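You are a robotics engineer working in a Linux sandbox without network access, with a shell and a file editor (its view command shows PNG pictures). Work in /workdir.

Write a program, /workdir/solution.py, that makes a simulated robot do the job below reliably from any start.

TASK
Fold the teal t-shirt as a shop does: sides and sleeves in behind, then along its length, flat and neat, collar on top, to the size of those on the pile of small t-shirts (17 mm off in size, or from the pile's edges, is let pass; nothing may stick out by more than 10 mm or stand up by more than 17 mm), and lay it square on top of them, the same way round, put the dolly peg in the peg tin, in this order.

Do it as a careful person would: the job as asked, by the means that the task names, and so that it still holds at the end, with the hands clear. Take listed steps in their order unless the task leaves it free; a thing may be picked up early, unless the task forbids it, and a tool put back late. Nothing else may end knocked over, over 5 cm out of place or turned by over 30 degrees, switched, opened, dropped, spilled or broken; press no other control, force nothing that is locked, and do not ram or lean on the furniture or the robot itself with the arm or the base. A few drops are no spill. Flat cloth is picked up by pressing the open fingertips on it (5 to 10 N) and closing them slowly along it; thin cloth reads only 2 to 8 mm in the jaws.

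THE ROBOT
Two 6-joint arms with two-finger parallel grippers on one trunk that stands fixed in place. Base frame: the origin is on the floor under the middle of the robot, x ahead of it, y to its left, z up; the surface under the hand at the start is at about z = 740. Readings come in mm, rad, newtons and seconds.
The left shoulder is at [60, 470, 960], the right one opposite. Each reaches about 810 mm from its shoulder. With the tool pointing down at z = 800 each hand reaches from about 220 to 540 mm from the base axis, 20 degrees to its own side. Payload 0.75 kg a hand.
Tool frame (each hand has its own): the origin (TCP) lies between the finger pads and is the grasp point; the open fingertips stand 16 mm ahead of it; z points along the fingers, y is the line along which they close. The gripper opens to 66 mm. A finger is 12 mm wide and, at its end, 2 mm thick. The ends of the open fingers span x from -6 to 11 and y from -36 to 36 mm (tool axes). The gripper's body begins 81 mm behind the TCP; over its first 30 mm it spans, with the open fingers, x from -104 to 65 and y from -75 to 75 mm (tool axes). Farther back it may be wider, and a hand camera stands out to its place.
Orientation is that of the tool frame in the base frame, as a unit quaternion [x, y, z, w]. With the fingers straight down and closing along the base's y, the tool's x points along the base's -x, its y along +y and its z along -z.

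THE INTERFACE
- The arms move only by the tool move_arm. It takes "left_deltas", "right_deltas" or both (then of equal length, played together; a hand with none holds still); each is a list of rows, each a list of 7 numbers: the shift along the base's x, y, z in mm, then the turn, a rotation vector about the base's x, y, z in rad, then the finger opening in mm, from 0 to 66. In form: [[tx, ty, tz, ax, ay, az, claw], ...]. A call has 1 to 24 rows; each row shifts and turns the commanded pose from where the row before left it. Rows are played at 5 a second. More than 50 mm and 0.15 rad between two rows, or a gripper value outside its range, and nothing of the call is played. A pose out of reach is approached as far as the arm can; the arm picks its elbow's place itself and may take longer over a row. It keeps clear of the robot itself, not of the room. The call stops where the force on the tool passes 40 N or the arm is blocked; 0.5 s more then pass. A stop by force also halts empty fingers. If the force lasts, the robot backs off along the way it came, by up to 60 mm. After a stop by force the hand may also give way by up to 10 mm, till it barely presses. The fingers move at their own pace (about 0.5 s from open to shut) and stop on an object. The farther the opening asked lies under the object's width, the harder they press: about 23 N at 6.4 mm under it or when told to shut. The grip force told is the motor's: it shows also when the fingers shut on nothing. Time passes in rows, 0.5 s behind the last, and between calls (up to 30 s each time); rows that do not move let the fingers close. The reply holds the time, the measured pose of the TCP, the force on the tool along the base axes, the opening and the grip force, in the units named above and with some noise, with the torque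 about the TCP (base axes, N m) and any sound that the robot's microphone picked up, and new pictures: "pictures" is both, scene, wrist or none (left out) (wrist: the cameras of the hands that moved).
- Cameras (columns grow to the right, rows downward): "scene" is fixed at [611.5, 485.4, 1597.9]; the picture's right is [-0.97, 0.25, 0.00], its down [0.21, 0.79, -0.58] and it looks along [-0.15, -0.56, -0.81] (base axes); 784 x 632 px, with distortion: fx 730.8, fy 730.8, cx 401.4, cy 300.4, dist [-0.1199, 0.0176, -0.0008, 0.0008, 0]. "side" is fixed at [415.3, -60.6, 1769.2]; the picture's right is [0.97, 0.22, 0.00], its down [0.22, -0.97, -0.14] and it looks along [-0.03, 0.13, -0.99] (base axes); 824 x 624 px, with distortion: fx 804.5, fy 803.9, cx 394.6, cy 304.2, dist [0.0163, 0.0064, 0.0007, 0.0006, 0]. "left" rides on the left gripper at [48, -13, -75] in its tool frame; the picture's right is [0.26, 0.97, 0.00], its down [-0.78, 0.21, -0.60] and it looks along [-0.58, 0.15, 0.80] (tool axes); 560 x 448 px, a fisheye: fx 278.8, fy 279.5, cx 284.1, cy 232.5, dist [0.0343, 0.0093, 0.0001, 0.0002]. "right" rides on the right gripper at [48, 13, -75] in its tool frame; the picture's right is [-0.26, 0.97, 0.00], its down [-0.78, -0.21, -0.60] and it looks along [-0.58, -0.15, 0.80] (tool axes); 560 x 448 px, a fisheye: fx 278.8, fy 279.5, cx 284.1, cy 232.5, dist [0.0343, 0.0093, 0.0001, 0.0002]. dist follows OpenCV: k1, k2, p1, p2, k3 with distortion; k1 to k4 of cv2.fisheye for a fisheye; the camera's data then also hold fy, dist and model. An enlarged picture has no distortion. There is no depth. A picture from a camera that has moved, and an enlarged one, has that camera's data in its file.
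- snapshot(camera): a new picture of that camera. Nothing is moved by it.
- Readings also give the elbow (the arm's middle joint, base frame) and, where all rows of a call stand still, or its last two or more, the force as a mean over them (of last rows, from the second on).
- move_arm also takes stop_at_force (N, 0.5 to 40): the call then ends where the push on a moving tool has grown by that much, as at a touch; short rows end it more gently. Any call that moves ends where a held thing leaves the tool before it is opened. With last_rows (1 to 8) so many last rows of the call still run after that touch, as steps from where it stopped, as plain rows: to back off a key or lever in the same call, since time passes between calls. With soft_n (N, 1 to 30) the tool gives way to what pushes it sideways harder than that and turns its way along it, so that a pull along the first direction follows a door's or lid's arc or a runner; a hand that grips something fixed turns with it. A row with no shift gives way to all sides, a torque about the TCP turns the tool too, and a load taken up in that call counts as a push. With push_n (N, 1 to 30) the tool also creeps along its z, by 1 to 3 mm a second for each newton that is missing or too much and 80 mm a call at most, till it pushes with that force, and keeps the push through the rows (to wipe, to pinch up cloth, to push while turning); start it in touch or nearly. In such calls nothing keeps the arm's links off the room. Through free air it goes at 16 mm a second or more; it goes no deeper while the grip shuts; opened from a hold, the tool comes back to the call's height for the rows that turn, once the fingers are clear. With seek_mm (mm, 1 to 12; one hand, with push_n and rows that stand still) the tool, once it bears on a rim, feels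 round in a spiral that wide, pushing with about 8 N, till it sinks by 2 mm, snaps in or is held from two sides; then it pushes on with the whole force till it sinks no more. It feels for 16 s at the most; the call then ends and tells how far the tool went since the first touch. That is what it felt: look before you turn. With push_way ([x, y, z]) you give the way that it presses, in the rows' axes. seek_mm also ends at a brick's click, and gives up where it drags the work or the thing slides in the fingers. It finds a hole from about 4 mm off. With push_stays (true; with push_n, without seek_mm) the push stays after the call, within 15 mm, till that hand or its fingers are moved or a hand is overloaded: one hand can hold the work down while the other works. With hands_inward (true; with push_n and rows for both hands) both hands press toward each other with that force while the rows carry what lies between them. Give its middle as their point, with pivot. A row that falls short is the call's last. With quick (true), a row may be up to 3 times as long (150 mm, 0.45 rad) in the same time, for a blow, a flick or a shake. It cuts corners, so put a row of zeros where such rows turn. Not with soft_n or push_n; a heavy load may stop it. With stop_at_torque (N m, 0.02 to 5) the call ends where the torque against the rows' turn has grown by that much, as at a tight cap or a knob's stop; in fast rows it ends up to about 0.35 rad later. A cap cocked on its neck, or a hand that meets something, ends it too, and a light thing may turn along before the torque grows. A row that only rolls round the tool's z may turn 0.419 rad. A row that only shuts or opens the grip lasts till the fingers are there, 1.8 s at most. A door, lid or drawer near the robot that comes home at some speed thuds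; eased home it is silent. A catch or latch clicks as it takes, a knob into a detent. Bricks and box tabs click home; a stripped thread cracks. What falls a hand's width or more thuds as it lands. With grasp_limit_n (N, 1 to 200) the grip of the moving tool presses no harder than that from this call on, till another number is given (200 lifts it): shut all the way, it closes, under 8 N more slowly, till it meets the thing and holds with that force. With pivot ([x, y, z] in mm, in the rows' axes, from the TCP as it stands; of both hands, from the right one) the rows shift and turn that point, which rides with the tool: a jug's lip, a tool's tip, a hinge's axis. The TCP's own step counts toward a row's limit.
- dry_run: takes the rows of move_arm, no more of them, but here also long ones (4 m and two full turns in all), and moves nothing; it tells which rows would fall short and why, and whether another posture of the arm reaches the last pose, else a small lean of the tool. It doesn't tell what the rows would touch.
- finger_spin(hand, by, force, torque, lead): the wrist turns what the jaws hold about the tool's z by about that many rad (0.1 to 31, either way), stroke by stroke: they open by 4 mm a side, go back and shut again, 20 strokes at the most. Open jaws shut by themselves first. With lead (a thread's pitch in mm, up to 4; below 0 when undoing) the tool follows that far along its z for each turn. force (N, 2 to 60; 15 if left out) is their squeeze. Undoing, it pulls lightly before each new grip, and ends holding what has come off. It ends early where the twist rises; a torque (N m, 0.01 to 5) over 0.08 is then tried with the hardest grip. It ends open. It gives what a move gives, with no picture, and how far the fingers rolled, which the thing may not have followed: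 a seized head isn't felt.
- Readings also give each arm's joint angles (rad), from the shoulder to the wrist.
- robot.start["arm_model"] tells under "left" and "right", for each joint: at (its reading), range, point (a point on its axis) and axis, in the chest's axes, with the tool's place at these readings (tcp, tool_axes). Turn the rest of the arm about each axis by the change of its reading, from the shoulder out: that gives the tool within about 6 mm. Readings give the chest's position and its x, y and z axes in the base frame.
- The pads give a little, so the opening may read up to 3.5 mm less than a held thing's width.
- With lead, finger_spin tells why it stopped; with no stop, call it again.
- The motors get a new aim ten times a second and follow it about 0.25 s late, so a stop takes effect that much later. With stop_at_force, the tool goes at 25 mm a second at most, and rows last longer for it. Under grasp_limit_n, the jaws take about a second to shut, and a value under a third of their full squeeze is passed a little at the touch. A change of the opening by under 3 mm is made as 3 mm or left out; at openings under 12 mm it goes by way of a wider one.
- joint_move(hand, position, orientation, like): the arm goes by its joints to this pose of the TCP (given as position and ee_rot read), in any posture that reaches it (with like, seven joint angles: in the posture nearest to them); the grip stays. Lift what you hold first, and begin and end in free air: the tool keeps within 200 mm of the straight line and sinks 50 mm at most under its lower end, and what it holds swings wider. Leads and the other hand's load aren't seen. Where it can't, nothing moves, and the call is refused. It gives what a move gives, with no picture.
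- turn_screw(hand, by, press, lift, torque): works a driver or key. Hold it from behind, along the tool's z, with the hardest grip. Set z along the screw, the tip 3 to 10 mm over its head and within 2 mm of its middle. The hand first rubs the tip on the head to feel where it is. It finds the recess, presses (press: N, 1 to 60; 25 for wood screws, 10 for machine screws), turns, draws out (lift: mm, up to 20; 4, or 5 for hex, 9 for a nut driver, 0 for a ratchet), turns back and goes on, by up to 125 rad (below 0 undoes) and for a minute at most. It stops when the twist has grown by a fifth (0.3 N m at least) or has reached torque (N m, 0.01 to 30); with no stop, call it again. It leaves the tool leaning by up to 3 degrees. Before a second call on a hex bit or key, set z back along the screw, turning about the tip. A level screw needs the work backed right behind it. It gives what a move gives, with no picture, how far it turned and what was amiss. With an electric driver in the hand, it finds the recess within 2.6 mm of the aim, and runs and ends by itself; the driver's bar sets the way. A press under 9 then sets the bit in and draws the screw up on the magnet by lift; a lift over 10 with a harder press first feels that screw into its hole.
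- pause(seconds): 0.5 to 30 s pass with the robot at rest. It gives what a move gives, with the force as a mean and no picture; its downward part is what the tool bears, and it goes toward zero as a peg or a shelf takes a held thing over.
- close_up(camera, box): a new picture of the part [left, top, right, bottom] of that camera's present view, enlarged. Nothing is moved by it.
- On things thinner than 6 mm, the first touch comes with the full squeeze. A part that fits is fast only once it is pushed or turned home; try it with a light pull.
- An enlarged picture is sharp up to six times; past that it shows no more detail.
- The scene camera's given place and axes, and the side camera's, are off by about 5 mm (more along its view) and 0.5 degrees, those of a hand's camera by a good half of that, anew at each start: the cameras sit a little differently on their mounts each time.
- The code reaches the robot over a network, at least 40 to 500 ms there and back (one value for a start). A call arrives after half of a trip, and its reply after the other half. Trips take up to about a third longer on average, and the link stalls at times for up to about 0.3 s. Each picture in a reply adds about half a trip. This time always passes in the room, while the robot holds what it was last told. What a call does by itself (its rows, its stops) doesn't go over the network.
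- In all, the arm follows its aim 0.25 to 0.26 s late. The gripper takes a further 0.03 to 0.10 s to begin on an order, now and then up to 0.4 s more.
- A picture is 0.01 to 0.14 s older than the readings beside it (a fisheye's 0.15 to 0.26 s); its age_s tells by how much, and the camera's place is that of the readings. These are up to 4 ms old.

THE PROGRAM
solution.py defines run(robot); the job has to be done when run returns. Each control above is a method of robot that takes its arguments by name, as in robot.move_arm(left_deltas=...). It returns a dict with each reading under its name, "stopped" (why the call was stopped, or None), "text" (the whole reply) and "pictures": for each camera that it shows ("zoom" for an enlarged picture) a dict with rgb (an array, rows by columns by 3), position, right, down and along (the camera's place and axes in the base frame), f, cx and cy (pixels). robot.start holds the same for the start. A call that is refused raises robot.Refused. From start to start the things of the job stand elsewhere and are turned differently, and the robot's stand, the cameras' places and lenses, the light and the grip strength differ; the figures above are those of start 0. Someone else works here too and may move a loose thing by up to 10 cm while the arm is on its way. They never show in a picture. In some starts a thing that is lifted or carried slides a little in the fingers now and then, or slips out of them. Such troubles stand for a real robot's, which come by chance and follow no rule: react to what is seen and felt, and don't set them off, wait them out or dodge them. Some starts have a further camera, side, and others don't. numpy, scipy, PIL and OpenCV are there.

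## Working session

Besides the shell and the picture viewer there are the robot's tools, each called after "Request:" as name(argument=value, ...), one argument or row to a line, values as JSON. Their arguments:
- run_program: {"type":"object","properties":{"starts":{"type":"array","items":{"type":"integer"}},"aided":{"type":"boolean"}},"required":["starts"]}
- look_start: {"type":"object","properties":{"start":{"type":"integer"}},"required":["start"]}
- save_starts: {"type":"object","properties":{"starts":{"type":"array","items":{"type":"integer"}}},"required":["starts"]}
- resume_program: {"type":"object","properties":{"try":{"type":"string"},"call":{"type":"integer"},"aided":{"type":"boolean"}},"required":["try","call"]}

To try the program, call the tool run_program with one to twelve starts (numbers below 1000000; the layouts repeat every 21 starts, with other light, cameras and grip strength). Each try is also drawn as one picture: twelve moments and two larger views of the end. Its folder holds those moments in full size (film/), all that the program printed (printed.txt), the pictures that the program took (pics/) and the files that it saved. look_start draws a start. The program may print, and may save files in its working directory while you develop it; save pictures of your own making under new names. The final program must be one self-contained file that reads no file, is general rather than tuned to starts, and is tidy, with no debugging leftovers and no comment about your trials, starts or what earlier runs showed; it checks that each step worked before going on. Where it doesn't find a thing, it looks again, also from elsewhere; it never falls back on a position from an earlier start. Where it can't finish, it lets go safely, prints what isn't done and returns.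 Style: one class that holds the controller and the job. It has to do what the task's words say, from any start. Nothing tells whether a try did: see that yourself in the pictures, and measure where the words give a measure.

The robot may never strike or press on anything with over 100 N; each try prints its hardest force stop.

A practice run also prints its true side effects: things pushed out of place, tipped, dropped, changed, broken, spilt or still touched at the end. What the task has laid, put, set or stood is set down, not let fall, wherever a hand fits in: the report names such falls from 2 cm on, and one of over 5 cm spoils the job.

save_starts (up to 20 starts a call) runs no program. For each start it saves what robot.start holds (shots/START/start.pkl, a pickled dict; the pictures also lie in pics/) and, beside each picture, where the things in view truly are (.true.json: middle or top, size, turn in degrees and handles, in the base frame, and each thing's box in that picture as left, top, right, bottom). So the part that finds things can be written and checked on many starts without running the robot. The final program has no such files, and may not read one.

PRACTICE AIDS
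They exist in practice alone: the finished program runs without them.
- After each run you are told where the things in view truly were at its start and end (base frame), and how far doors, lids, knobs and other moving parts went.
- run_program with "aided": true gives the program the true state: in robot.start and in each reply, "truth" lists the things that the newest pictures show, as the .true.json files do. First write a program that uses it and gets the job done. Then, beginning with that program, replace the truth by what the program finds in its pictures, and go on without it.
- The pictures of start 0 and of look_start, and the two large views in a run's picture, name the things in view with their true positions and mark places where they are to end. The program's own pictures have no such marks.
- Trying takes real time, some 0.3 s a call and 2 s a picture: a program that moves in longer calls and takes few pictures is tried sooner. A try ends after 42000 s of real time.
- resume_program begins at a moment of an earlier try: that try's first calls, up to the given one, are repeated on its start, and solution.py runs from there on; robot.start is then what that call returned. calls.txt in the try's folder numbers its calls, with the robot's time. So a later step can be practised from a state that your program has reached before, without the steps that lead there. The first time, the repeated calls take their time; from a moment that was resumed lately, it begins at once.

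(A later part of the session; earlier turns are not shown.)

```bash
cd /workdir; cat src/c_control.py
```

```text
# Poses of the right hand (the left one mirrors them): out of the way, and three that overlook the table.
REST = (300, -470, 1080, 0, 0, 0)
ACROSS = (460, -215, 1160, 0.8, 0.43, 2.0)
OVER = (378, -185, 1140, 0.5, 0.1, -1.45)
WIDE = (400, -556, 1210, 0.5, 0.25, 1.7)
# Close looks at the solid things: distance, and heading off the arm's own.
CLOSE_LOOKS = {"tin": ((230, 0.0),), "peg": ((200, 0.9), (110, 0.0)), "pile": ((340, 0.8), (340, 0.0))}
# Where they can be gripped (place in their own frame, the jaws' lie, a penalty), and what the jaws then read.
GRASPS = {"peg": [(0, 0, 2, 0, 0)],
          "tin": [(x, y, 28, 0, abs(x) / 150) for x in (-35, 0, 35) for y in (-49, 49)]
          + [(x, y, 28, np.pi / 2, 0.4 + abs(y) / 100) for x in (-74, 74) for y in (-22, 0, 22)]}
GRIPPED = {"peg": (8, 19), "tin": (0.6, 7)}
# Where the peg fits into the tin: how far beside its middle, and how much turned.
BERTHS = [(0, 0), (0, -0.3), (0, 0.3), (0, -0.6), (0, 0.6), (-18, 0), (18, 0)]
# The height from which the shirt hangs free, and the one at which it is let go.
HANG, LOW = 440.0, 8.0
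# A fold: how far outside the wanted edge its crease is aimed, at the sleeve, at the hem's corner, and across the shirt.
SLEEVE_CREASE, CORNER_CREASE, CROSS_CREASE = 12.0, 4.0, 14.0
# The hem's end is folded so much narrower, and so far to the left: taking the shirt up draws that layer to the right.
HEM_TAPER, HEM_ASIDE = 9.0, 9.0
# How far ahead the folded shirt is taken up; the jaws reach so far over its edge, so far from its collar end.
PICK_DISTANCE, SCOOP, SCOOP_FROM_COLLAR = 490.0, 36.0, 104.0
# The fingertips' way up from that edge (y, height, tilt), and their way over the pile (x, y, height, tilt, twist):
# they sweep the hanging shirt across it, which tucks the free sleeve under, and then lay it back over that sleeve.
LIFT = [(40, 22, 0.45), (54, 50, 0.1), (81, 85, 0), (116, 135, 0), (96, 270, 0)]
APPROACH = [(0, 170, 214, -0.2, 0)]
SWEEP = [(-9, -60, 204, -0.2, 0.11), (-15, -128, 172, -0.2, 0.11)]
LAY_BACK = [(-5, -109, 130, -0.4, 0.11), (6, -45, 99, -0.9, 0.04), (3, 20, 58, -1.2, -0.04), (0, 62, 15, -1.25, -0.06),
            (0, 52, 13, -1.25, -0.06)]
# A far pile is reached with the fingers aslant. Per square of that slant, the grip and the aim over the pile shift so much.
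SLANT_GRIP, SLANT_AIM = 16.0, vec(-24, 12)
# Where the shirt on the pile is stretched by opening the fingers on it, and where it is patted flat.
STRETCHES = [(0, -62), (0, -25), (0, 45), (0, -66)]
PATS = [(x, side * y) for x, side, ys in ((66, 1, 5), (30, -1, 4), (-2, 1, 5), (-38, -1, 4), (-72, 1, 5))
        for y in 35 * (np.arange(ys) - (ys - 1) / 2)]
# How far from its shoulder the right hand can touch the pile's top.
TOUCH_REACH = 745.0
# How often the shirt is laid on the pile at most.
LAY_ATTEMPTS = 3
# Under this area the shirt is a heap; over so many cells of its print, it lies face up.
HEAP_AREA, DUCK_CELLS = 55000, 30
# What must be clear for the folding, about the middle of the hem.
WORK_AREA = mirrored([(-70, 0), (-70, 250), (320, 270), (440, 150), (460, 0)])


class Unfinished(Exception):
    """A step of the job could not be done."""


class ShirtFolder:
    """The controller and the job."""

    def __init__(self, robot):
        self.robot, self.reply = robot, robot.start
        # What the calibration finds. A hand: six joint offsets, then the turn and shift of its camera.
        self.errors = {"left": np.zeros(12), "right": np.zeros(12), "scene": np.zeros(6), "side": np.zeros(6)}
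        self.white, self.things, self.homes, self.arms = {}, {}, {}, {}
        self.room, self.cloth, self.bench = None, None, vec(300, 0, 0)
        self.last_held, self.misses = np.zeros((2, 2)), 0
        for hand in HANDS:
            self.arms[hand] = Bag(grip=66, floor=TABLE + 4)
            self.take_stock(hand, [self.own(hand, REST)])

    # ---- Readings

    def measured(self, hand):
        return vec(*self.reply[hand + "_position"]), Rotation.from_quat(self.reply[hand + "_ee_rot"]).as_matrix()

    def joints(self, hand):
        return arm_joints(hand, *self.measured(hand))

    def gap(self, hand):
        return self.reply[hand + "_finger_gap"]

    def tip(self, hand):
        """Where the fingertips truly are."""
        tcp, axes = arm_chain(hand, self.joints(hand) + self.errors[hand][:6])[:2]
        return tcp + FINGERTIP * axes[:, 2]

    def actual(self, hand, like):
        """The pose that the hand is in, with the roll and the slant of the pose like."""
        axes = self.measured(hand)[1] @ turn(1, like[6]) @ turn(2, -like[5])
        tip = self.tip(hand)
        heading = like[3] + wrap(bearing(axes[:, 1]) - np.pi / 2 - like[3])
        return make_pose(tip, heading, np.arctan2(axes[:2, 2] @ way(heading), -axes[2, 2]), *like[5:])

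    # ---- Motion

    @staticmethod
    def between(hand, start, goal, share):
        """A pose on the way; leaning otherwise, or drawn in, where it would be out of reach."""
        pose = start + (goal - start) * share
        for extra in sorted(np.arange(-6, 15) * np.copysign(0.04, np.cos(pose[3] - outward(hand, pose))), key=abs):
            leaning = pose + make_pose((0, 0, 0), tilt=extra)
            if share == 1 or reachable(hand, leaning, 0.3):
                return leaning
        tcp, axes = tool_frame(pose)
        stretch = tcp - WRIST * axes[:, 2] - SHOULDER[hand]
        return pose - make_pose(unit(stretch) * max(norm(stretch) - 597, 0))

    def aim(self, hand, pose):
        """The command that brings the hand to a pose, allowing for sag and friction."""
        arm = self.arms[hand]
        q = arm_joints(hand, *tool_frame(pose)) - self.errors[hand][:6]
        arm.going = np.clip(arm.going + (q - arm.q) / 0.004, -1, 1)
        arm.q = q
        lead = q + joint_lag(hand, q, arm.going)
        lead[2] = max(lead[2], 0.16)
        return arm_chain(hand, lead)[:2]

    def move(self, plan, step=45.0):
        """Play a plan: for each hand that moves, equally many stops, each a pose or (pose, opening).

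        A pose of None stays where the hand is. Returns whether the whole plan was played.
        """
        stops = {hand: [s if isinstance(s, tuple) else (s, None) for s in plan[hand]] for hand in plan}
        rows = {hand: [] for hand in plan}
        for leg in zip(*stops.values()):
            start = {hand: self.arms[hand].pose for hand in plan}
            goal = {hand: start[hand] if pose is None else pose for hand, (pose, _) in zip(plan, leg)}
            grips = {hand: (self.arms[hand].grip, self.arms[hand].grip if grip is None else grip)
                     for hand, (_, grip) in zip(plan, leg)}
            count = max(max(norm((goal[h] - start[h])[:3]) / step, norm((goal[h] - start[h])[3:]) / 0.13) for h in plan)
            for share in np.linspace(0, 1, max(2, int(np.ceil(count)) + 1))[1:]:
                poses = {hand: self.between(hand, start[hand], goal[hand], share) for hand in plan}
                shifts = {}
                for hand, pose in poses.items():
                    arm = self.arms[hand]
                    tcp, axes = self.aim(hand, pose)
                    shifts[hand] = np.r_[tcp - arm.command[0], Rotation.from_matrix(axes @ arm.command[1].T).as_rotvec()]
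                    arm.command, arm.pose, arm.grip = (tcp, axes), pose, grips[hand][1]
                parts = max(1, *(int(np.ceil(max(norm(s[:3]) / 49.5, norm(s[3:]) / 0.149))) for s in shifts.values()))
                for hand, shift in shifts.items():
                    arm = Bag(**vars(self.arms[hand]))
                    rows[hand] += [Bag(deltas=[*map(float, shift / parts), float(arm.grip)], arm=arm, whole=parts == 1)] * parts
        total = len(rows[next(iter(plan))])
        size = int(np.ceil(total / np.ceil(total / 24)))
        return all(self.play({hand: rows[hand][first:first + size] for hand in plan}) for first in range(0, total, size))

    def play(self, rows):
        """Send one call's rows. Returns whether all were played; if not, keeps track of where they ended."""
        self.reply = self.robot.move_arm(**{hand + "_deltas": [row.deltas for row in rows[hand]] for hand in rows})
        cut = re.search(r"out of reach.*?row (\d+)", self.reply["text"])
        if not (self.reply["stopped"] or "out of reach" in self.reply["text"]):
            return True
        for hand in rows:
            last = rows[hand][:int(cut[1])][-1] if cut and not self.reply["stopped"] else None
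            short = re.search(hand + r" hand out of reach(?:.*short by ([\d.]+) mm and ([\d.]+) rad)?", self.reply["text"])
            if last and last.whole and (not short or (short[1] and float(short[1]) <= 8 and float(short[2]) < 0.04)):
                self.arms[hand] = Bag(**{**vars(last.arm), "doubt": 5.0})
            else:
                self.take_stock(hand, [row.arm.pose for row in rows[hand]])
        return False

    def take_stock(self, hand, poses):
        """Guess the command from the readings, as after a move along these poses that was cut short."""
        arm = self.arms[hand]
        arm.pose = self.actual(hand, min(poses, key=lambda p: norm(p[:3] - self.tip(hand))))
        arm.q, arm.going, arm.doubt = self.joints(hand), np.zeros(6), 5.0
        arm.command = arm_chain(hand, arm.q + joint_lag(hand, arm.q, arm.going))[:2]

    def learn(self, hand):
        """In free air, how far the hand is off tells where its command truly is."""
        arm = self.arms[hand]
        share = arm.doubt / (arm.doubt + 1)
        (tcp, axes), (meant, meant_axes) = self.measured(hand), arm_chain(hand, arm.q)[:2]
        twist = Rotation.from_matrix(axes @ meant_axes.T) ** share
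        arm.command = arm.command[0] + share * (tcp - meant), twist.as_matrix() @ arm.command[1]
        arm.doubt = share + 0.02

    # ---- Cameras

    def view(self, name, picture=None):
        """A picture with its camera's data and its colour masks."""
        if picture is None:
            picture = self.robot.snapshot(camera=name)["pictures"][name]
        u, _, v = np.linalg.svd(np.column_stack([picture["right"], picture["down"], picture["along"]]))
        view = Bag(name=name, rgb=picture["rgb"], given=(vec(*picture["position"]), u @ v),
                   focal=vec(picture["f"], picture.get("fy", picture["f"])), centre=vec(picture["cx"], picture["cy"]),
                   fisheye=picture.get("model") == "fisheye", dist=vec(*picture.get("dist", [0] * 5)))
        free = np.zeros(view.rgb.shape[:2], np.uint8)
        free[2:-2, 2:-2] = 1
        if name in HANDS:
            tcp, axes = self.measured(name)
            view.q = self.joints(name)
            view.position, view.axes = view.given
            view.given = (view.position - tcp) @ axes, axes.T @ view.axes
            free &= cv2.circle(np.zeros_like(free), np.int32(view.centre).tolist(), 310, 1, -1)
            for side in (1, -1):
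                finger = (FINGER + vec(0, self.gap(name) / 2, 0)) * vec(1, side, 1)
                edges = np.linspace(finger[:, None], finger[None], 6).reshape(-1, 3)
                cv2.fillConvexPoly(free, cv2.convexHull(np.int32(project(view, tcp + edges @ axes.T))), 0)
            free = cv2.erode(free, np.ones((7, 7)))
        self.orient(view, self.errors)
        for hand in set(HANDS) - {name}:
            middles, radii = arm_balls(hand, *self.measured(hand))
            for pixel, size in zip(project(view, middles), 1.35 * radii / norm(middles - view.position)):
                cv2.circle(free, np.int32(pixel).tolist(), int(size * view.focal[0]), 0, -1)
        view.free = free > 0
        if name not in self.white:
            self.white[name] = self.table_colour(view)
        view.masks = colour_masks(view.rgb, self.white[name])
        return view

    @staticmethod
    def table_colour(view):
        rgb = view.rgb[view.free].astype(float)
        high, low = rgb.max(1), rgb.min(1)
        pale = (high > 0.7 * np.percentile(high, 95)) & (high - low < 0.3 * high)
        return np.median(rgb[pale], axis=0)

    @staticmethod
    def orient(view, errors):
        """Set a view's true place and axes from the calibration."""
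        error, (position, axes) = errors[view.name], view.given
        position, axes = position + error[-3:], axes @ cv2.Rodrigues(error[-6:-3].copy())[0]
        if view.name in HANDS:
            tcp, tool = arm_chain(view.name, view.q + error[:6])[:2]
            position, axes = tcp + tool @ position, tool @ axes
        view.position, view.axes = position, axes

    def calibrate(self, views):
        """Find the errors of arms and cameras, and the solid things' places, from how all views agree."""
        found = {name: agreeing([s for view in views for s in sightings(view, name)], 70) for name in THINGS}
        rough = {name: max(group, key=lambda s: (s.whole, s.seen[1].mean())).at for name, group in found.items() if group}
        found = {name: [s for s in found[name] if s.whole] for name in rough}
        spread = np.r_[np.tile(np.r_[0.02, 0.025, 0.025, 0.045, 0.04, 0.045, [0.005] * 3, [2.0] * 3], 2),
                       np.tile(np.r_[[0.007] * 3, [4.0] * 3], 2)]

        def unpack(x):
            errors = dict(zip(self.errors, np.split(x[:36] * spread, (12, 24, 30))))
            return errors, dict(zip(found, x[36:].reshape(-1, 3) * vec(10, 10, 0.1)))

        def misfit(x):
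            errors, places = unpack(x)
            for view in views:
                self.orient(view, errors)
            misses = [sighting_error(s, name, places[name]) for name in found for s in found[name]]
            return np.concatenate([x[:36], 0.05 * (x - start)[36:], *misses])

        start = np.concatenate([np.zeros(36), *(at / vec(10, 10, 0.1) for at in rough.values())])
        fit = least_squares(misfit, start, loss="soft_l1", max_nfev=40, diff_step=1e-4)
        fit = least_squares(misfit, fit.x, loss="cauchy", f_scale=1.5, max_nfev=20, diff_step=1e-4)
        misfit(fit.x)
        self.errors, self.things = unpack(fit.x)
```

```bash
cd /workdir; cat src/a_geometry.py
```

```text
"""Fold the teal t-shirt, lay it on the pile, then put the dolly peg in the peg tin.

Lengths are in mm and angles in rad, in the base frame. A hand pose is the array
[x, y, z, heading, tilt, roll, slant]: where the fingertips are, the way the hand leans, how far
it leans from straight down, its turn about the fingers, and its turn about their closing line.
"""
import re
from contextlib import suppress
from itertools import islice, permutations, product
from types import SimpleNamespace as Bag

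import cv2
import numpy as np
from scipy import ndimage
from scipy.optimize import least_squares
from scipy.spatial.transform import Rotation

HANDS = ("left", "right")
SIDE = {"left": 1.0, "right": -1.0}
TABLE = 740.0

# The arm: links, joint axes, and how its soft joints lag (degrees; plain, and per unit of load).
SHOULDER = {hand: np.array([60.0, 470.0 * SIDE[hand], 960.0]) for hand in HANDS}
UPPER_ARM, FOREARM, WRIST, FINGERTIP = 305.9, 300.0, 199.7, 16.0
JOINT_AXES = (2, 1, 1, 0, 1, 0)
TOOL_AXES = np.array([[0.0, 0, 1], [0, 1, 0], [-1, 0, 0]])
SAG = np.radians([0, -1.28, -0.35, 0, -0.5, 0])
FRICTION = np.radians([0.22, 0.54, 0.13, 0.22, 0.28, 0.25])
LOAD_FRICTION = np.radians([0, 0.66, 0.81, 0, 0.3, 0])

# The front top edge of the trunk, which is wider than the table.
TRUNK = np.array([160.0, 0, 840])
# Balls (x, y, z, radius in tool axes) that cover a gripper with its brackets.
GRIPPER = np.array([
    [2, 0, 0, 22], [0, -18, -35, 32], [0, 18, -35, 32], [0, -50, -92, 36], [0, 50, -92, 36],
    [45, 0, -90, 36], [-60, 0, -105, 34], [-104, 0, -118, 44], [0, 0, -130, 50], [0, 0, -190, 50]], float)
# Outline of one finger as its camera sees it (tool axes, y from the finger's inner face).
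FINGER = np.array([
    [-5, -1, 17], [-5, 3, 17], [8, -1, 17], [26, -4, -62], [22, 46, -70], [-20, -3, -70],
    [-12, 50, -44], [-12, 30, -24], [14, 46, -38]], float)
# The right hand's camera, from the fingertips (tool axes), and the roll at which it looks back under a leaning hand.
RIGHT_CAMERA, CAMERA_DOWN = np.array([48.0, 13, -91]), 2.8

# The top view of the table: row = x, column = y.
CELL = 2.0
GRID = np.stack(np.meshgrid(np.arange(100, 960, CELL), np.arange(-960, 620, CELL), indexing="ij"), -1)


def vec(*values):
    return np.array(values, float)


def norm(v):
    return np.linalg.norm(v, axis=-1)


def unit(v):
    return np.asarray(v, float) / max(norm(v), 1e-9)


def bearing(v):
    return np.arctan2(v[..., 1], v[..., 0])


def way(angle):
    return np.stack([np.cos(angle), np.sin(angle)], -1)


def left_of(v):
    return vec(-v[1], v[0])


def wrap(angle, period=2 * np.pi):
    return (angle + period / 2) % period - period / 2


def turn(axis, angle):
    """Rotation matrix about the x (0), y (1) or z (2) axis."""
    m, i, j = np.eye(3), (axis + 1) % 3, (axis + 2) % 3
    m[i, i] = m[j, j] = np.cos(angle)
    m[j, i], m[i, j] = np.sin(angle), -np.sin(angle)
    return m


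def place(points, at):
    """Points of a thing's own frame, moved to at = (x, y, turn)."""
    out = np.array(points, float)
    out[..., :2] = out[..., :2] @ turn(2, at[2])[:2, :2].T + at[:2]
    return out


def place_all(points, places):
    """Points of a thing's own frame at each of many places."""
    x, y = np.asarray(points, float).T[:2, :, None]
    return places[:, None, :2] + x * way(places[:, 2:]) + y * way(places[:, 2:] + np.pi / 2)


def unplace(points, at):
    return (np.asarray(points, float) - at[:2]) @ turn(2, at[2])[:2, :2]


def make_pose(tip, heading=0.0, tilt=0.0, roll=0.0, slant=0.0):
    return vec(*tip, heading, tilt, roll, slant)


def raised(z):
    """The change of a pose that lifts it by z."""
    return make_pose((0, 0, z))


def tool_frame(pose):
    axes = turn(2, pose[3]) @ turn(1, np.pi - pose[4]) @ turn(2, pose[5]) @ turn(1, -pose[6])
    return pose[:3] - FINGERTIP * axes[:, 2], axes


def arm_chain(hand, q):
    """Forward kinematics: the TCP, the tool's axes, and each joint's axis and place."""
    frame, point, axes, points = np.eye(3), SHOULDER[hand], [], []
    for axis, length, angle in zip(JOINT_AXES, (0, UPPER_ARM, FOREARM, 0, WRIST, 0), q):
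        axes.append(frame[:, axis])
        points.append(point)
        frame = frame @ turn(axis, angle)
        point = point + frame[:, 0] * length
    return point, frame @ TOOL_AXES, np.array(axes), np.array(points)


def arm_joints(hand, tcp, axes):
    """Inverse kinematics, elbow up."""
    w = tcp - WRIST * axes[:, 2] - SHOULDER[hand]
    d = np.clip(norm(w), 50, UPPER_ARM + FOREARM - 0.01)
    lift = np.arccos((UPPER_ARM ** 2 + d * d - FOREARM ** 2) / (2 * UPPER_ARM * d))
    bend = np.arccos((d * d - UPPER_ARM ** 2 - FOREARM ** 2) / (2 * UPPER_ARM * FOREARM))
    base, pitch = bearing(w), -np.arctan2(w[2], norm(w[:2])) - lift
    m = (turn(2, base) @ turn(1, pitch + bend)).T @ axes @ TOOL_AXES.T
    return vec(base, pitch, bend, np.arctan2(m[1, 0], -m[2, 0]), np.arccos(np.clip(m[0, 0], -1, 1)),
               np.arctan2(m[0, 1], m[0, 2]))


def reachable(hand, pose, bend=0.4):
    """Whether a pose keeps the elbow bent by so much, the joints in their ranges and the gripper off the trunk."""
    tcp, axes = tool_frame(pose)
    q = arm_joints(hand, tcp, axes)
    if not (bend < q[2] < 2.7 and -3.0 < q[1] < -0.23 and abs(q[3]) < 2.4 and 0.33 < q[4] < 2.06 and abs(q[5]) < 2.9):
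        return False
    beyond = np.maximum(tcp + GRIPPER[:, :3] @ axes.T - TRUNK, 0)
    return (np.hypot(beyond[:, 0], beyond[:, 2]) - GRIPPER[:, 3]).min() > 25


def joint_lag(hand, q, going):
    """How far the command has to lead each joint, for the ways (-1 to 1) in which they last moved."""
    tcp, _, axes, points = arm_chain(hand, q)
    load = np.zeros(6)
    for mass, at, last in ((1.03, points[2], 1), (0.68, points[3], 2), (1.0, tcp, 5)):
        load[:last + 1] -= mass * np.cross(axes, at - points)[:last + 1, 2] / 1000
    return SAG * load + going * (FRICTION + LOAD_FRICTION * abs(load))


def outward(hand, point):
    """The bearing of a point from the hand's shoulder."""
    return bearing(point[..., :2] - SHOULDER[hand][:2])


def holding(grasp, at, skew=0.0):
    """The pose of a grasp (given in a thing's own frame) on the thing at a place, or None if it is out of reach."""
    if norm(at[:2] - SHOULDER[grasp.hand][:2]) > 680 + 200 * grasp.tilt:
        return None
    tip = place(grasp.tip, at)
    home = outward(grasp.hand, tip)
    pose = make_pose(tip, home + wrap(at[2] + grasp.heading + skew - home), grasp.tilt)
    return pose if abs(pose[3] - home) < 2.2 and reachable(grasp.hand, pose) else None


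def edge_pose(at, tip, tilt, twist=0.0, slant=0.0):
    """A pose that holds an edge which runs along a frame's x; the fingers tilt toward its y and slant toward its x."""
    return make_pose(place(tip, at), at[2] + np.pi / 2 + twist, tilt, np.pi / 2, slant)


def opened(pose, opening):
    """The pose in which the lower of two open fingertips is where the shut ones are in this pose."""
    across = tool_frame(pose)[1][:, 1]
    return pose + make_pose(across * np.sign(across[2]) * opening / 2)


def in_reach(pose, stiffness, bend=0.45):
    """The nearest pose that the right hand reaches: drawn in, or tilted, a rad counting as so many mm."""
    inward = -way(outward("right", pose))
    changes = sorted(product(np.arange(0, 260, 8), np.arange(-1.2, 1.21, 0.06)), key=lambda c: c[0] + stiffness * abs(c[1]))
    poses = (pose + make_pose((*back * inward, 0), tilt=tilt) for back, tilt in changes)
    return next((near for near in poses if abs(near[4]) < 1.35 and reachable("right", near, bend)), pose)


def leaning(pose, stiffness):
    """The pose in reach, and lower the more the fingers have to lean back for it: cloth then stands off from their tips."""
    return in_reach(pose - raised(20 * max(pose[4] - in_reach(pose, stiffness)[4], 0)), stiffness)


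def arm_balls(hand, tcp, axes):
    """Middles and radii of balls that cover an arm."""
    shoulder, elbow, wrist = arm_chain(hand, arm_joints(hand, tcp, axes))[3][1:4]
    links = np.vstack([np.linspace(wrist, elbow, 7), np.linspace(elbow, shoulder, 7)])
    return np.vstack([tcp + GRIPPER[:, :3] @ axes.T, links]), np.r_[GRIPPER[:, 3], [45.0] * 14]


def balls_gap(a, b):
    return (norm(a[0][:, None] - b[0]) - a[1][:, None] - b[1]).min()


def clearance(poses):
    """The gap between the two arms in these poses."""
    return balls_gap(*(arm_balls(hand, *tool_frame(poses[hand])) for hand in HANDS))


def pose_options(hand, tip, heading, tilt):
    """The poses with the fingertips at tip that the arm reaches, best first: near a heading and tilt, the elbow bent."""
    home = outward(hand, tip)
    heading = home + wrap(heading - home)
    steepest = np.interp(tip[2] - TABLE, (5, 110, 300), (0.84, 1.2, 1.6))
    leans = np.array(list(product([heading, *(home + np.arange(-2.1, 2.2, 0.14))],
                                  [min(tilt, steepest), *np.arange(steepest, -0.1, -0.06)])))
    along = np.c_[np.sin(leans[:, 1:]) * way(leans[:, 0]), -np.cos(leans[:, 1])]
    stretch = norm(tip - (WRIST + FINGERTIP) * along - SHOULDER[hand])
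    costs = (leans - (heading, tilt)) ** 2 @ (1, 0.6) + (np.maximum(stretch - 560, 0) / 50) ** 2
    for i in np.argsort(costs):
        pose = make_pose(tip, *leans[i])
        if stretch[i] < 600 and reachable(hand, pose):
            yield Bag(pose=pose, cost=costs[i], balls=arm_balls(hand, *tool_frame(pose)))


def poses_at(tips, likes):
    """For each hand a pose at its tip, near its liked (heading, tilt), the hands clear of each other; or None."""
    for count in (1, 12, 70, 250):
        options = [list(islice(pose_options(hand, tips[hand], *likes[hand]), count)) for hand in tips]
        for choice in sorted(product(*options), key=lambda choice: sum(option.cost for option in choice)):
            if len(choice) == 1 or balls_gap(choice[0].balls, choice[1].balls) > 18:
                return {hand: option.pose for hand, option in zip(tips, choice)}
    return None
```

```bash
cd /workdir; python -c "
import cv2,numpy as np
d='runs/055_start496/'
n=['p020_left','p024_right','p041_left','p043_right','p048_left','p050_left','p054_left','p056_left','p074_left','p076_left','p077_left','p079_left']
im=[cv2.imread(d+k+'.jpg') for k in n]
for i,k in zip(im,n): cv2.putText(i,k,(5,20),0,0.7,(0,0,255),2)
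cv2.imwrite('m496.png',np.vstack([np.hstack(im[i:i+4]) for i in (0,4,8)]))
"
```

```text
(no output)
```

View /workdir/m496.png

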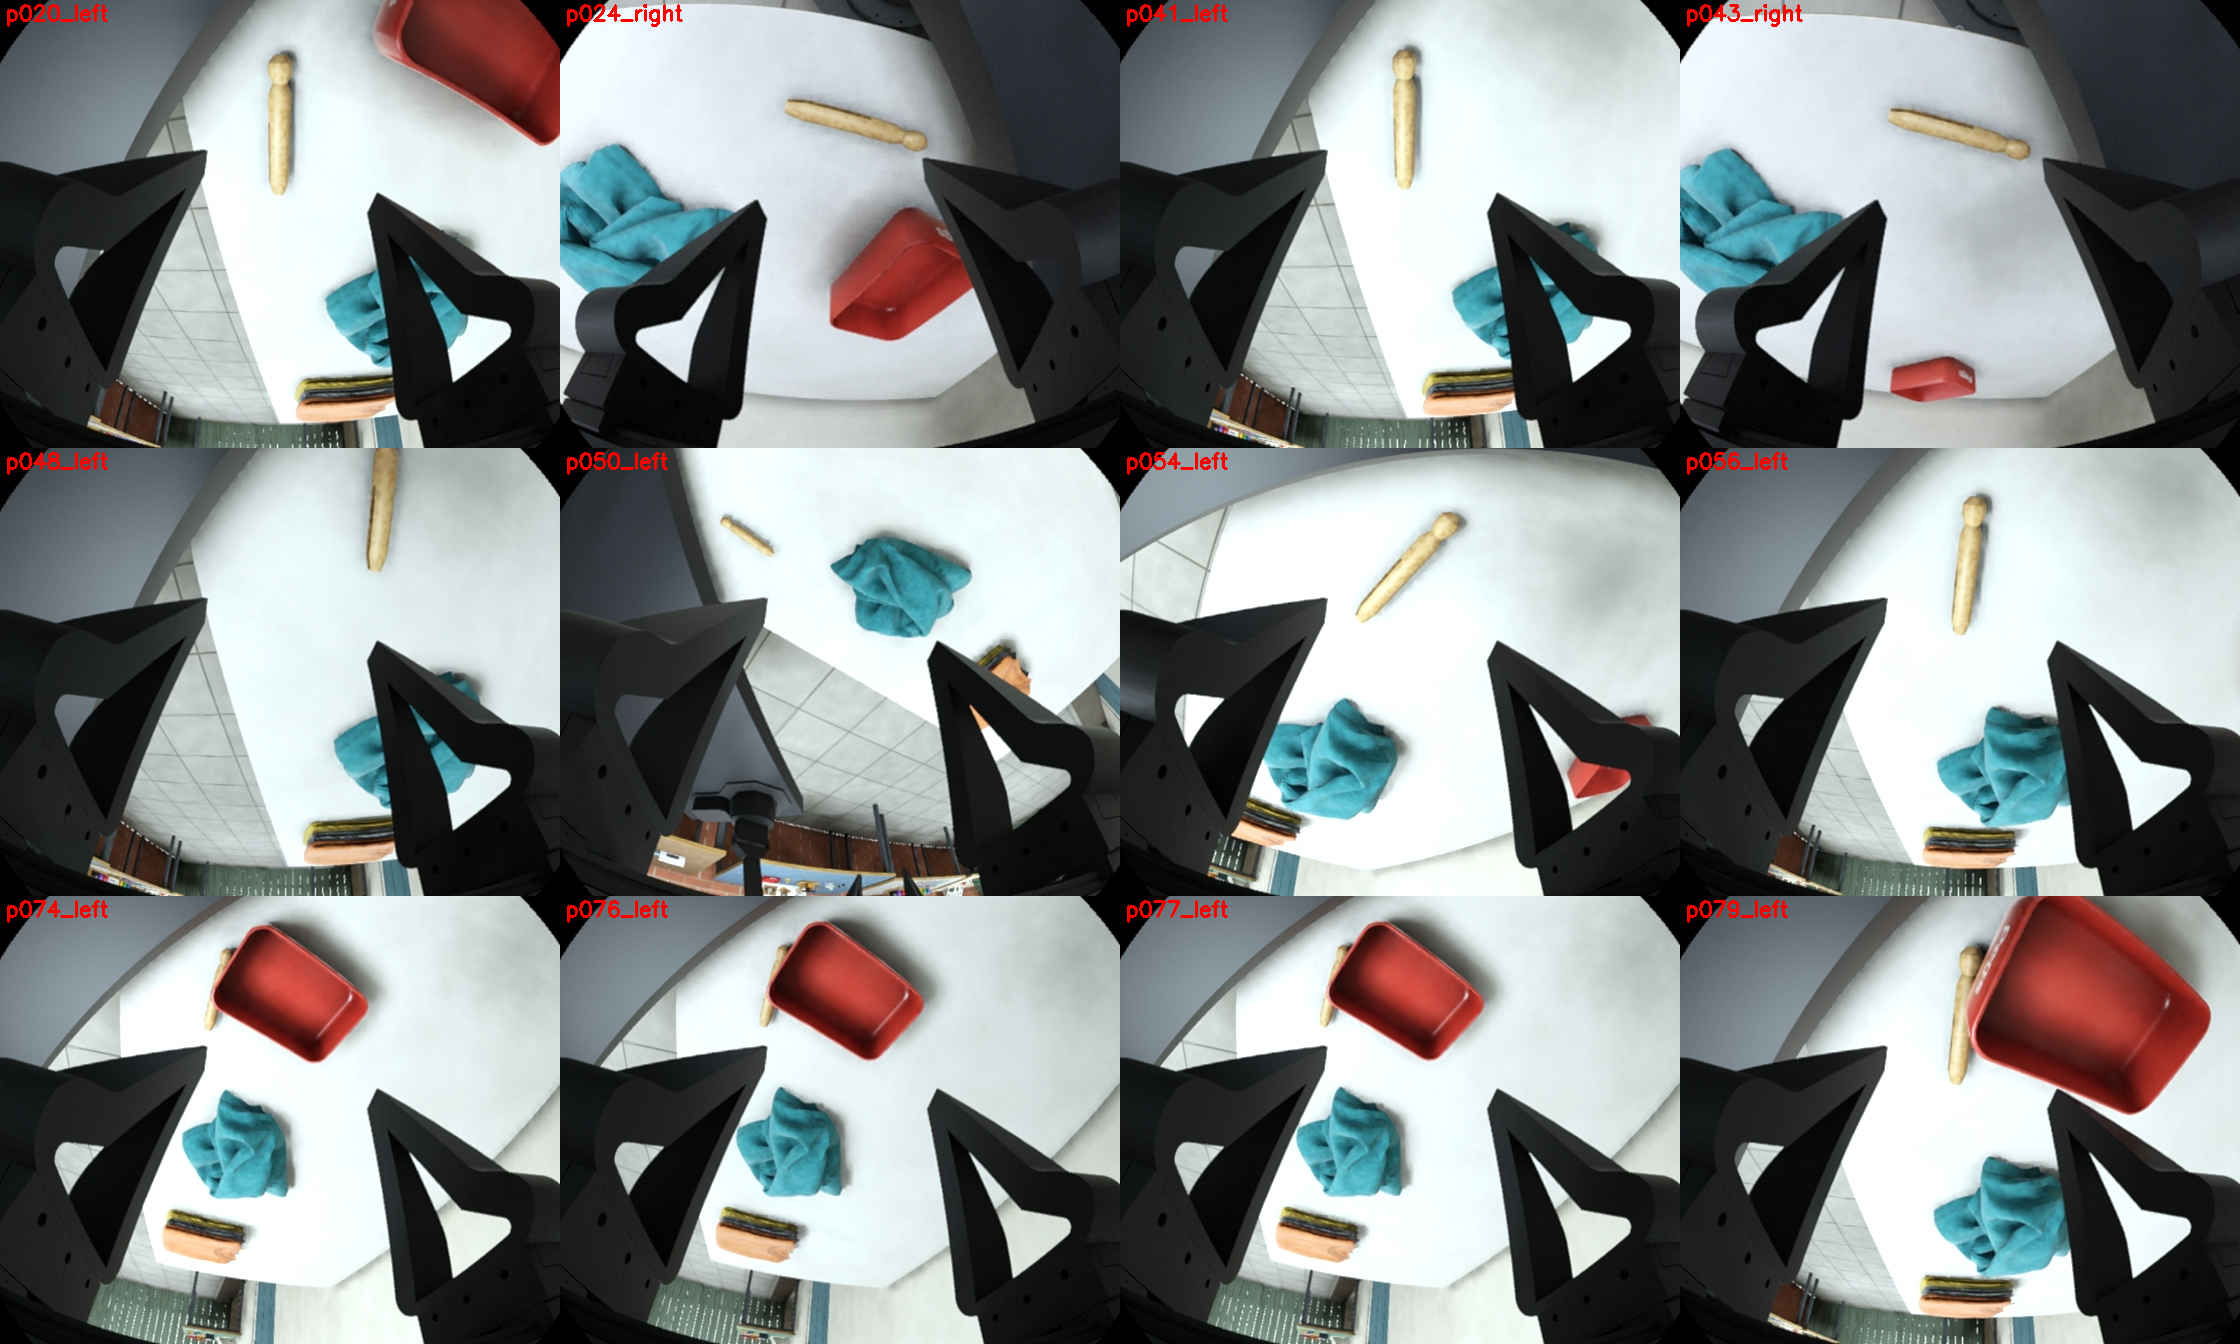

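```bash
cd /workdir; cat src/f_fold.py
```

```text
    # ---- Folding

    def fold_over(self, bites):
        """Fold the cloth over: lead each bite in an arch to where its shift ends, and stroke it flat at its landing height."""
        tracks = {}
        for hand, bite in bites.items():
            rise = 0.4 * norm(bite.shift)
            tracks[hand] = [vec(*(bite.held + bite.shift * (1 - np.cos(a)) / 2), rise * np.sin(a) + bite.landing * min(a / 1.5, 1))
                            for a in np.linspace(0, np.pi - np.arcsin(min(24 / rise, 0.8)), 7)[1:]]
        if not self.lead(tracks, step=30):
            return False
        self.release({hand: 30 * unit(bite.shift) for hand, bite in bites.items()}, 40)
        return True

    def fold_side(self, at, hand, edge, landing):
        """Fold the side and the sleeve at this hand over the back, so that the fold comes to lie on the line edge.

        The other hand takes the hem's corner; where it does not reach, this hand folds one after the other.
        """
        side, other, line = SIDE[hand], HANDS[hand == "left"], self.cloth.outline
        index = norm(line - self.edge_bite(at, side * 1.9, (-50, 60)).point).argmin() - int(side * 10 / CELL)
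        for within in ((280, 292), (310, 345)):
            sleeve = self.edge_bite(at, side * 1.7, within, crease=SLEEVE_CREASE, landing=LOW + landing)
            if side * unplace(sleeve.point, at)[1] > HALF_WIDTH + 29:
                break
        corner = self.bite(line[index % len(line)], at[2] + side * 1.7, crease=CORNER_CREASE, landing=LOW + 4)
        together = {hand: sleeve, other: corner}
        for bites in [together] if self.pinch_poses(together) else [{hand: sleeve}, {hand: corner}]:
            if not self.pinch(bites):
                return False
            for bite in bites.values():
                x, y = unplace(bite.mapped, at)
                bite.shift = 2 * (edge(x) + side * bite.crease - y) * way(at[2] + np.pi / 2)
            if not self.fold_over(bites):
                return False
        return True

    def right_edge(self, at):
        """The line for the second side's fold: along the first, with the collar midway between them."""
        left = side_edge(self.cloth, at, 1, 30, 380)
        at_collar = (left(380) - HALF_FOLDED + neck(self.cloth, at)) / 2 - HALF_FOLDED
        return np.poly1d(np.polyfit((30, 380), (left(30) - 2 * HALF_FOLDED + HEM_TAPER, at_collar), 1))

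    def fold_hem(self, strip):
        """Fold the hem up toward the collar, so that the length is that of the shirts on the pile."""
        bites = {hand: self.edge_bite(strip.at, SIDE[hand] * 2.36, (-50, 60), depth=17, opening=44, thickness=18, landing=LOW + 16)
                 for hand in HANDS}
        if not self.pinch(bites):
            return False
        held = {hand: unplace(bite.mapped, strip.at) for hand, bite in bites.items()}
        crease, aside = strip.high[0] - FOLDED_LENGTH - CROSS_CREASE, (held["left"] + held["right"])[1] / 2 - HEM_ASIDE
        for hand, bite in bites.items():
            bite.shift = place(vec(2 * (crease - held[hand][0]), 3 * SIDE[hand] - aside), vec(0, 0, strip.at[2]))
        return self.fold_over(bites)

    def slide(self, at, goal):
        """Pull the folded shirt over the table to a place, by the corners of its fold."""
        bites = {hand: self.edge_bite(at, SIDE[hand] * 2.36, depth=15, opening=42, thickness=22) for hand in HANDS}
        if not self.pinch(bites):
            return False
        ends = {hand: place(unplace(self.tip(hand)[:2], at), goal) for hand in HANDS}
        if not self.lead({hand: [vec(*self.tip(hand)[:2], 12), vec(*ends[hand], 12)] for hand in HANDS}, goal[2] - at[2], 30):
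            return False
        self.release({hand: vec(0, 0) for hand in HANDS})
        return True

    def checked(self, done, shape, at):
        """After a step, how the shirt lies against the shape that it should have now."""
        if not done:
            self.put_down()
        return lie(self.look_at_shirt(14 if shape is FOLDED else 9), shape, at)

    def fold(self, at):
        """Fold the spread shirt and bring it near. Returns how it lies then, or None if a fold went wrong."""
        for hand, shape, landing in (("left", HALF_DONE, 6), ("right", STRIP, 14)):
            edge = np.poly1d([HALF_FOLDED + 6]) if hand == "left" else self.right_edge(at)
            for _ in range(3):
                fit = self.checked(self.fold_side(at, hand, edge, landing), shape, at)
                if max(fit.low[1] * SIDE[hand], fit.high[1] * SIDE[hand]) < 190:
                    break
            if fit.overlap < 0.75 or (shape is STRIP and fit.high[1] - fit.low[1] > 224):
                return None
            at = fit.at
        for _ in range(3):
            strip = squared(self.cloth, at, 200, 380)
            fit = self.checked(self.fold_hem(strip), FOLDED, vec(*place(vec(strip.high[0] - 110, 0), strip.at), strip.at[2]))
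            if fit.high[0] - fit.low[0] < 370:
                break
        slant = self.way_onto(vec(*self.things["pile"][:2], wrap(self.things["pile"][2], np.pi))).slant
        near = vec(PICK_DISTANCE, self.bench[1] - 20, max(slant - 0.45, 0))
        for _ in range(4):
            if fit.overlap < 0.65:
                return None
            if norm(fit.at[:2] - near[:2]) < 35:
                return squared(self.cloth, fit.at, -85, 65)
            done = self.slide(fit.at, near)
            fit = self.checked(done, FOLDED, near if done else fit.at)
        return None

    # ---- Stacking

    def over_pile(self):
        """A view of the pile from straight above, or from as near to that as the arm reaches."""
        pile = self.things["pile"]
        heading = outward("right", pile)
        for back, height in product(range(0, 300, 20), (430, 390, 350, 310)):
            tilt = np.arctan(back / height) + 0.24
            aside = -0.07 / tilt
            pose = make_pose((*(pile[:2] - back * way(heading)), PILE_TOP + height), heading + aside, tilt, CAMERA_DOWN + aside)
            pose[:3] -= tool_frame(pose)[1] @ RIGHT_CAMERA
            if reachable("right", pose, 0.5):
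                return self.look_from({"right": pose})[0]
        raise Unfinished("the pile is out of reach")

    def look_at_pile(self):
        """The pile's place, its x toward the collars: the end with the darker neckline."""
        at = self.locate("pile", "right")
        view, z = self.over_pile(), PILE_TOP - 9
        depth = depth_in(ndimage.binary_fill_holes(largest(from_above(view, view.masks.pile, z) > 0.5)))
        shade = from_above(view, view.masks.val, z)
        fits = [settle(depth, border(FOLDED), vec(*at[:2], wrap(at[2] + half))) for half in (0, np.pi)]
        self.things["pile"] = max(fits, key=lambda at: np.mean(
            sample(shade, place(NECKLINE - vec(18, 0), at)) - sample(shade, place(NECKLINE, at))))
        return self.things["pile"]

    def scoop(self, edge, slant):
        """Slide the right hand's lower finger under the folded shirt, from its corner along the edge, and grip all layers."""
        arm = self.arms["right"]

        def at(x, y, z, opening=62):
            return opened(edge_pose(edge, (x, y, arm.floor + z), 0.82 + 0.13 * opening / 62, -slant), opening)

        if not self.travel({"right": at(-92, -15, 25)}, 62):
            return False
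        self.move({"right": [at(-92, -15, -4)]}, step=12)
        arm.floor = np.clip(arm.floor + self.tip("right")[2] - at(0, 0, 0)[2], TABLE - 2, TABLE + 10)
        if self.move({"right": [at(-92, -15, 3), at(-92, 6, 1.5), at(0, SCOOP - 8, 2)]}, step=14):
            self.move({"right": [(at(0, SCOOP - 8 * gap / 62, 2.5, gap), gap) for gap in (46, 32, 18, 0, 0)]}, step=15)
        return self.holds(["right"])

    @staticmethod
    def way_onto(goal):
        """The poses that lay the hanging shirt on a place, with the fingers as little aslant as their reach allows."""
        best = None
        for slant in (0, 0.2, 0.35, 0.5, 0.7):
            at = vec(*place(slant ** 2 * SLANT_AIM, goal), goal[2])
            approach, *wanted = [edge_pose(at, (x, y, PILE_TOP + z), *angles, slant) for x, y, z, *angles in APPROACH + SWEEP + LAY_BACK]
            poses = [leaning(pose, 30) for pose in wanted]
            miss = (abs(np.subtract(poses, wanted)) @ make_pose((0.05, 0.05, 0), tilt=1)).max()
            cost = 1.5 * slant + max(miss, 2 * miss ** 2)
            if best is None or cost < best.cost:
                best = Bag(cost=cost, slant=slant, approach=[leaning(approach, 200)], sweep=poses[:len(SWEEP)], back=poses[len(SWEEP):])
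            if best.cost < 1.5 * (slant + 0.15):
                break
        return best

    def stack(self, folded, pile):
        """Take the folded shirt by its right side, let it hang, and lay it on the pile, turned front up."""
        path = self.way_onto(vec(*place(vec((folded.high[0] - folded.low[0]) / 2 + 5 - SCOOP_FROM_COLLAR, 0), pile), pile[2]))
        along, slant = folded.high[0] - SCOOP_FROM_COLLAR + SLANT_GRIP * path.slant ** 2, min(path.slant, 0.62)
        edge = vec(*place(vec(along, -folded.width / 2), folded.at), folded.at[2])
        if not self.scoop(edge, slant):
            return False
        lift = [edge_pose(edge, (0, y, self.arms["right"].floor + z), tilt, -slant * tilt / 0.82, slant * (1 - tilt / 0.82))
                for y, z, tilt in LIFT]
        for poses, step in (([in_reach(pose, 3000, 0.6) for pose in lift], 35), (path.approach, 48), (path.sweep, 35), (path.back, 25)):
            if not (self.move({"right": poses}, step) and self.holds(["right"])):
                return False
        end = opened(path.back[-1], 28)
        out = [in_reach(end + make_pose(place(shift, vec(0, 0, pile[2]))), 30, 0.3)
               for shift in ((-8, SCOOP + 16, 12), (-8, SCOOP + 22, 90))]
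        self.move({"right": [(end, 36), *out]}, step=22)
        return True

    def look_on_pile(self):
        """How the shirt lies on the pile, in the pile's frame; None if it is not face up on it, or the pile has been moved."""
        pile, view = self.things["pile"], self.over_pile()
        cloth = cloth_map([view], PILE_TOP + 14)
        fit = cloth and lie(cloth, FOLDED, pile)
        beside = draw(place(FOLDED * 2, pile)) & ~draw(place(FOLDED * 1.2, pile))
        moved = (from_above(view, view.masks.pile, PILE_TOP - 9)[beside] > 0.5).sum() * CELL ** 2 > 1500
        if moved or not fit or fit.overlap < 0.6 or len(cloth.duck) < 10 * DUCK_CELLS:
            return None
        local = unplace(cloth.outline, pile)
        return Bag(corners=corner_offsets(cloth, fit.at, pile), overlap=fit.overlap, size=fit.high - fit.low,
                   over=np.r_[-local.min(0), local.max(0)] - np.tile(PILE_SIZE, 2) / 2)

    def touch(self, track, heading):
        """Lead the right hand's fingertips along a track (x, y, height, opening) over the pile's top, as far as they reach."""
        tips = place(np.array(track)[:, :3] + vec(0, 0, PILE_TOP), self.things["pile"])
        for tip in tips:
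            tip[:2] -= way(outward("right", tip)) * max(norm((tip - SHOULDER["right"])[:2]) - TOUCH_REACH, 0)
        option = next(pose_options("right", tips[norm(tips - SHOULDER["right"]).argmax()], heading, 0.1), None)
        if option:
            stops = [(in_reach(make_pose(tip, *option.pose[3:5]), 30, 0.3), point[3]) for tip, point in zip(tips, track)]
            if self.travel({"right": stops[0][0]}, stops[0][1]):
                self.move({"right": stops[1:]}, step=16)

    def stretch(self, lying):
        """Draw out the wrinkle that hanging leaves across the shirt: press the fingers on either side of it and open them."""
        middle = lying.corners.mean(0)
        self.touch([(*(middle + point), z, opening) for point in STRETCHES
                    for z, opening in ((58, 40), (6, 40), (6, 53), (6, 66), (6, 66), (52, 66))], self.things["pile"][2] - np.pi / 2)

    def square_up(self):
        """Stroke the shirt's corners to those of the pile. Returns how it lies then."""
        lying = self.look_on_pile()
        for _ in range(6):
            stroke = lying and smoothing_stroke(lying.corners)
            if not stroke:
                break
            start, end = stroke
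            self.touch([(*start, 53, 24), (*start, 3, 24), (*end, 3, 24), (*end, 60, 24)], outward("right", self.things["pile"]))
            lying = self.look_on_pile()
        return lying

    def made_neat(self):
        """Stretch, square and pat the shirt on the pile. Returns whether its shape, size and edges are then the pile's."""
        lying = self.look_on_pile()
        for _ in range(2):
            if lying:
                self.stretch(lying)
            if not (lying and self.square_up()):
                return False
            self.touch([(*point, z, 36) for point in PATS for z in (47, 1, 47)], self.things["pile"][2] - np.pi / 2)
            lying = self.look_on_pile()
            if lying and lying.overlap > 0.87 and -16 < lying.over.min() and lying.over.max() < 10 and abs(lying.size - PILE_SIZE).max() < 15:
                return True
        return False

    # ---- The job

    def choose_bench(self):
        """The hem's place: best in reach of both hands, the shirt clear of the pile and, but for its corners, on the table."""
        places = np.array(list(product(np.arange(280.0, 600, 4), np.arange(-200, 201, 4), [0])))
        room = np.minimum(self.room - 10, -depth_in(draw(place(FOLDED, self.things["pile"]))) - 35)
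        rim = [(x, y) for x, y in border(SHIRT) if x + HALF_WIDTH - abs(y) > 18]
        lack = np.maximum(-sample(room, place_all(rim, places)).min(1), 0)
        reach = np.max([norm(places[:, :2] + vec(300, 0) - SHOULDER[hand][:2]) for hand in HANDS], axis=0)
        self.bench = places[(reach + 10 * lack).argmin()]

    def fold_and_stack(self):
        """Fold the shirt and lay it on the pile; begin anew where it slips or comes out untidy."""
        self.choose_bench()
        for name in ("tin", "peg"):
            self.clear_away(name)
        laid = 0
        for _ in range(7):
            folded = self.fold(self.spread())
            if folded is None:
                continue
            if not self.stack(folded, self.look_at_pile()):
                self.put_down()
                continue
            if self.made_neat():
                return
            laid += 1
            if laid == LAY_ATTEMPTS:
                raise Unfinished("the t-shirt is on the pile, but not as neatly as asked")
        raise Unfinished("the t-shirt is not folded and on the pile")

    def stand_clear(self):
        """Lay down what the hands still hold, and take them out of the way."""
        self.put_down()
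        self.travel({hand: self.own(hand, REST) for hand in HANDS}, 66)

    def attempt(self, step):
        """Do a step, or say why it is not done. Returns whether it is done."""
        try:
            step()
        except (Unfinished, self.robot.Refused) as trouble:
            print(f"Not done ({step.__name__.replace('_', ' ')}): {trouble}")
            with suppress(self.robot.Refused):
                for hand in HANDS:
                    self.take_stock(hand, [self.arms[hand].pose])
                self.stand_clear()
            return False
        return True

    def run(self):
        if self.attempt(self.survey):
            for step in (self.fold_and_stack, self.put_tin_back, self.put_peg_in_tin, self.stand_clear):
                self.attempt(step)


def run(robot):
    ShirtFolder(robot).run()
```

```bash
cd /workdir; cat tools/dry.py; cat wrapper.py | head -120; cat build.py
```

```text
from fake import *
import solution
L=pickle.load(open('layouts.pkl','rb')); st=pickle.load(open('shots/0/start.pkl','rb'))
def cloth_of(poly):
    m=draw(poly); return Bag(mask=m,area=m.sum()*4,centre=GRID[m].mean(0),outline=outline(m),depth=depth_in(m),duck=np.zeros((0,2)),hidden=0,views=[])
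ks=[int(a) for a in sys.argv[1:]] or list(L)
os.makedirs('/tmp/fk',exist_ok=True); os.chdir('/tmp/fk'); open('out.txt','w')
class Y(solution.X):
    dry=1
    def survey(s): s.room=s.L.room; s.things=dict(s.L.things); s.cloth=s.w=s.L.cloth; s.w.depth=depth_in(s.w.mask)
    def locate(s,n,h=None): s.look_at(h or s.nearer_hand(s.things[n]),vec(*s.things[n][:2],TABLE),230); return s.things[n]
    def view(s,n,p=None): return None
    def edge_shift(s,v,b): return vec(0,0)
    def look_at_shirt(s,*a): s.look_from({h:s.own(h,ACROSS) for h in HANDS}); s.cloth=s.w; return s.w
    def look_at_pile(s): return s.locate('pile','right')
    def look_on_pile(s):
        s.over_pile(); s.j=getattr(s,'j',0)+1
        return Bag(corners=-QUARTERS*15*(np.arange(4)==s.j-1)[:,None],over=np.zeros(4),size=PILE_SIZE,overlap=.9)
    def gap(s,h): return 12 if s.name=='peg' and s.arms[h].grip==0 else super().gap(h)
    name=None
    def carry(s,n,g,r=0):
        s.name=n; ok=super().carry(n,g,r); s.name=None; s.inn=r>0; return ok
    inn=False
    def peg_in_tin(s): return s.inn
    def pull_taut(s): return max(150,norm(s.tip('left')-s.tip('right'))/2+5)
    def rec(s,n,ok,w=None):
        s.line.append(f"{n}{'' if ok else ' FAIL'}@{s.robot.r.t:.0f}")
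        if w is not None: s.w=cloth_of(w)
        return ok
    def drag(s,h,b,g): return s.rec('drag',super().drag(h,b,g),s.w.outline+(g-b.point)*.9)
    def lay(s,*a):
        s.k+=1; ok=super().lay(*a)
        return s.rec('lay',ok,place(SHIRT*vec(1,.97),s.bench+(vec(70,10,.35) if s.k==1 else vec(4,5,.02))))
    def fold_side(s,at,h,*a): return s.rec('side',super().fold_side(at,h,*a),place(HALF_DONE if h=='left' else STRIP,at))
    def fold_hem(s,f): return s.rec('hem',super().fold_hem(f),place(FOLDED*1.03+vec(320,0),f.at))
    def slide(s,at,g): return s.rec('slide',super().slide(at,g),place(FOLDED*1.03,g))
    def stack(s,*a): 
        p=s.way_onto(vec(*place(vec(12,0),a[1]),a[1][2])); ok=super().stack(*a)
        return s.rec(f"stack slant {p.slant:.1f} {np.array(p.sweep+p.back)[:,4]} {s.arms['right'].pose[4]:.2f}",ok,place(FOLDED,a[1]))
for k in ks:
    def job(F):
        F.L=L[k]; F.line=[]; F.k=0; t=time.time(); dev.say('LAYOUT',k)
        try: solution.job(F)
        finally: print(k,f'{time.time()-t:.0f}s',' '.join(F.line),'end',round(F.robot.r.t),flush=True)
    dev.launch(Fake(st),Y,job)
import sys; sys.path.insert(0,'/workdir')
from exp import *
core.LAY_ATTEMPTS=1
T0=time.time()
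_once=X.spread_once
def once(s,fit):
    if time.time()-T0>4200: raise Unfinished('dev time limit')
    return _once(s,fit)
X.spread_once=once
def job(F):
    F.survey(); F.attempt(F.fold_and_stack)
    inspect(F,'end',vec(*F.things['pile'][:2],815))
    for s in(F.put_tin_back,F.put_peg_in_tin): F.attempt(s)
    F.stand_clear()
def run(robot): launch(robot,X,job)
import glob
open('/workdir/core.py','w').write(''.join(open(f).read() for f in sorted(glob.glob('/workdir/src/*.py'))))
```

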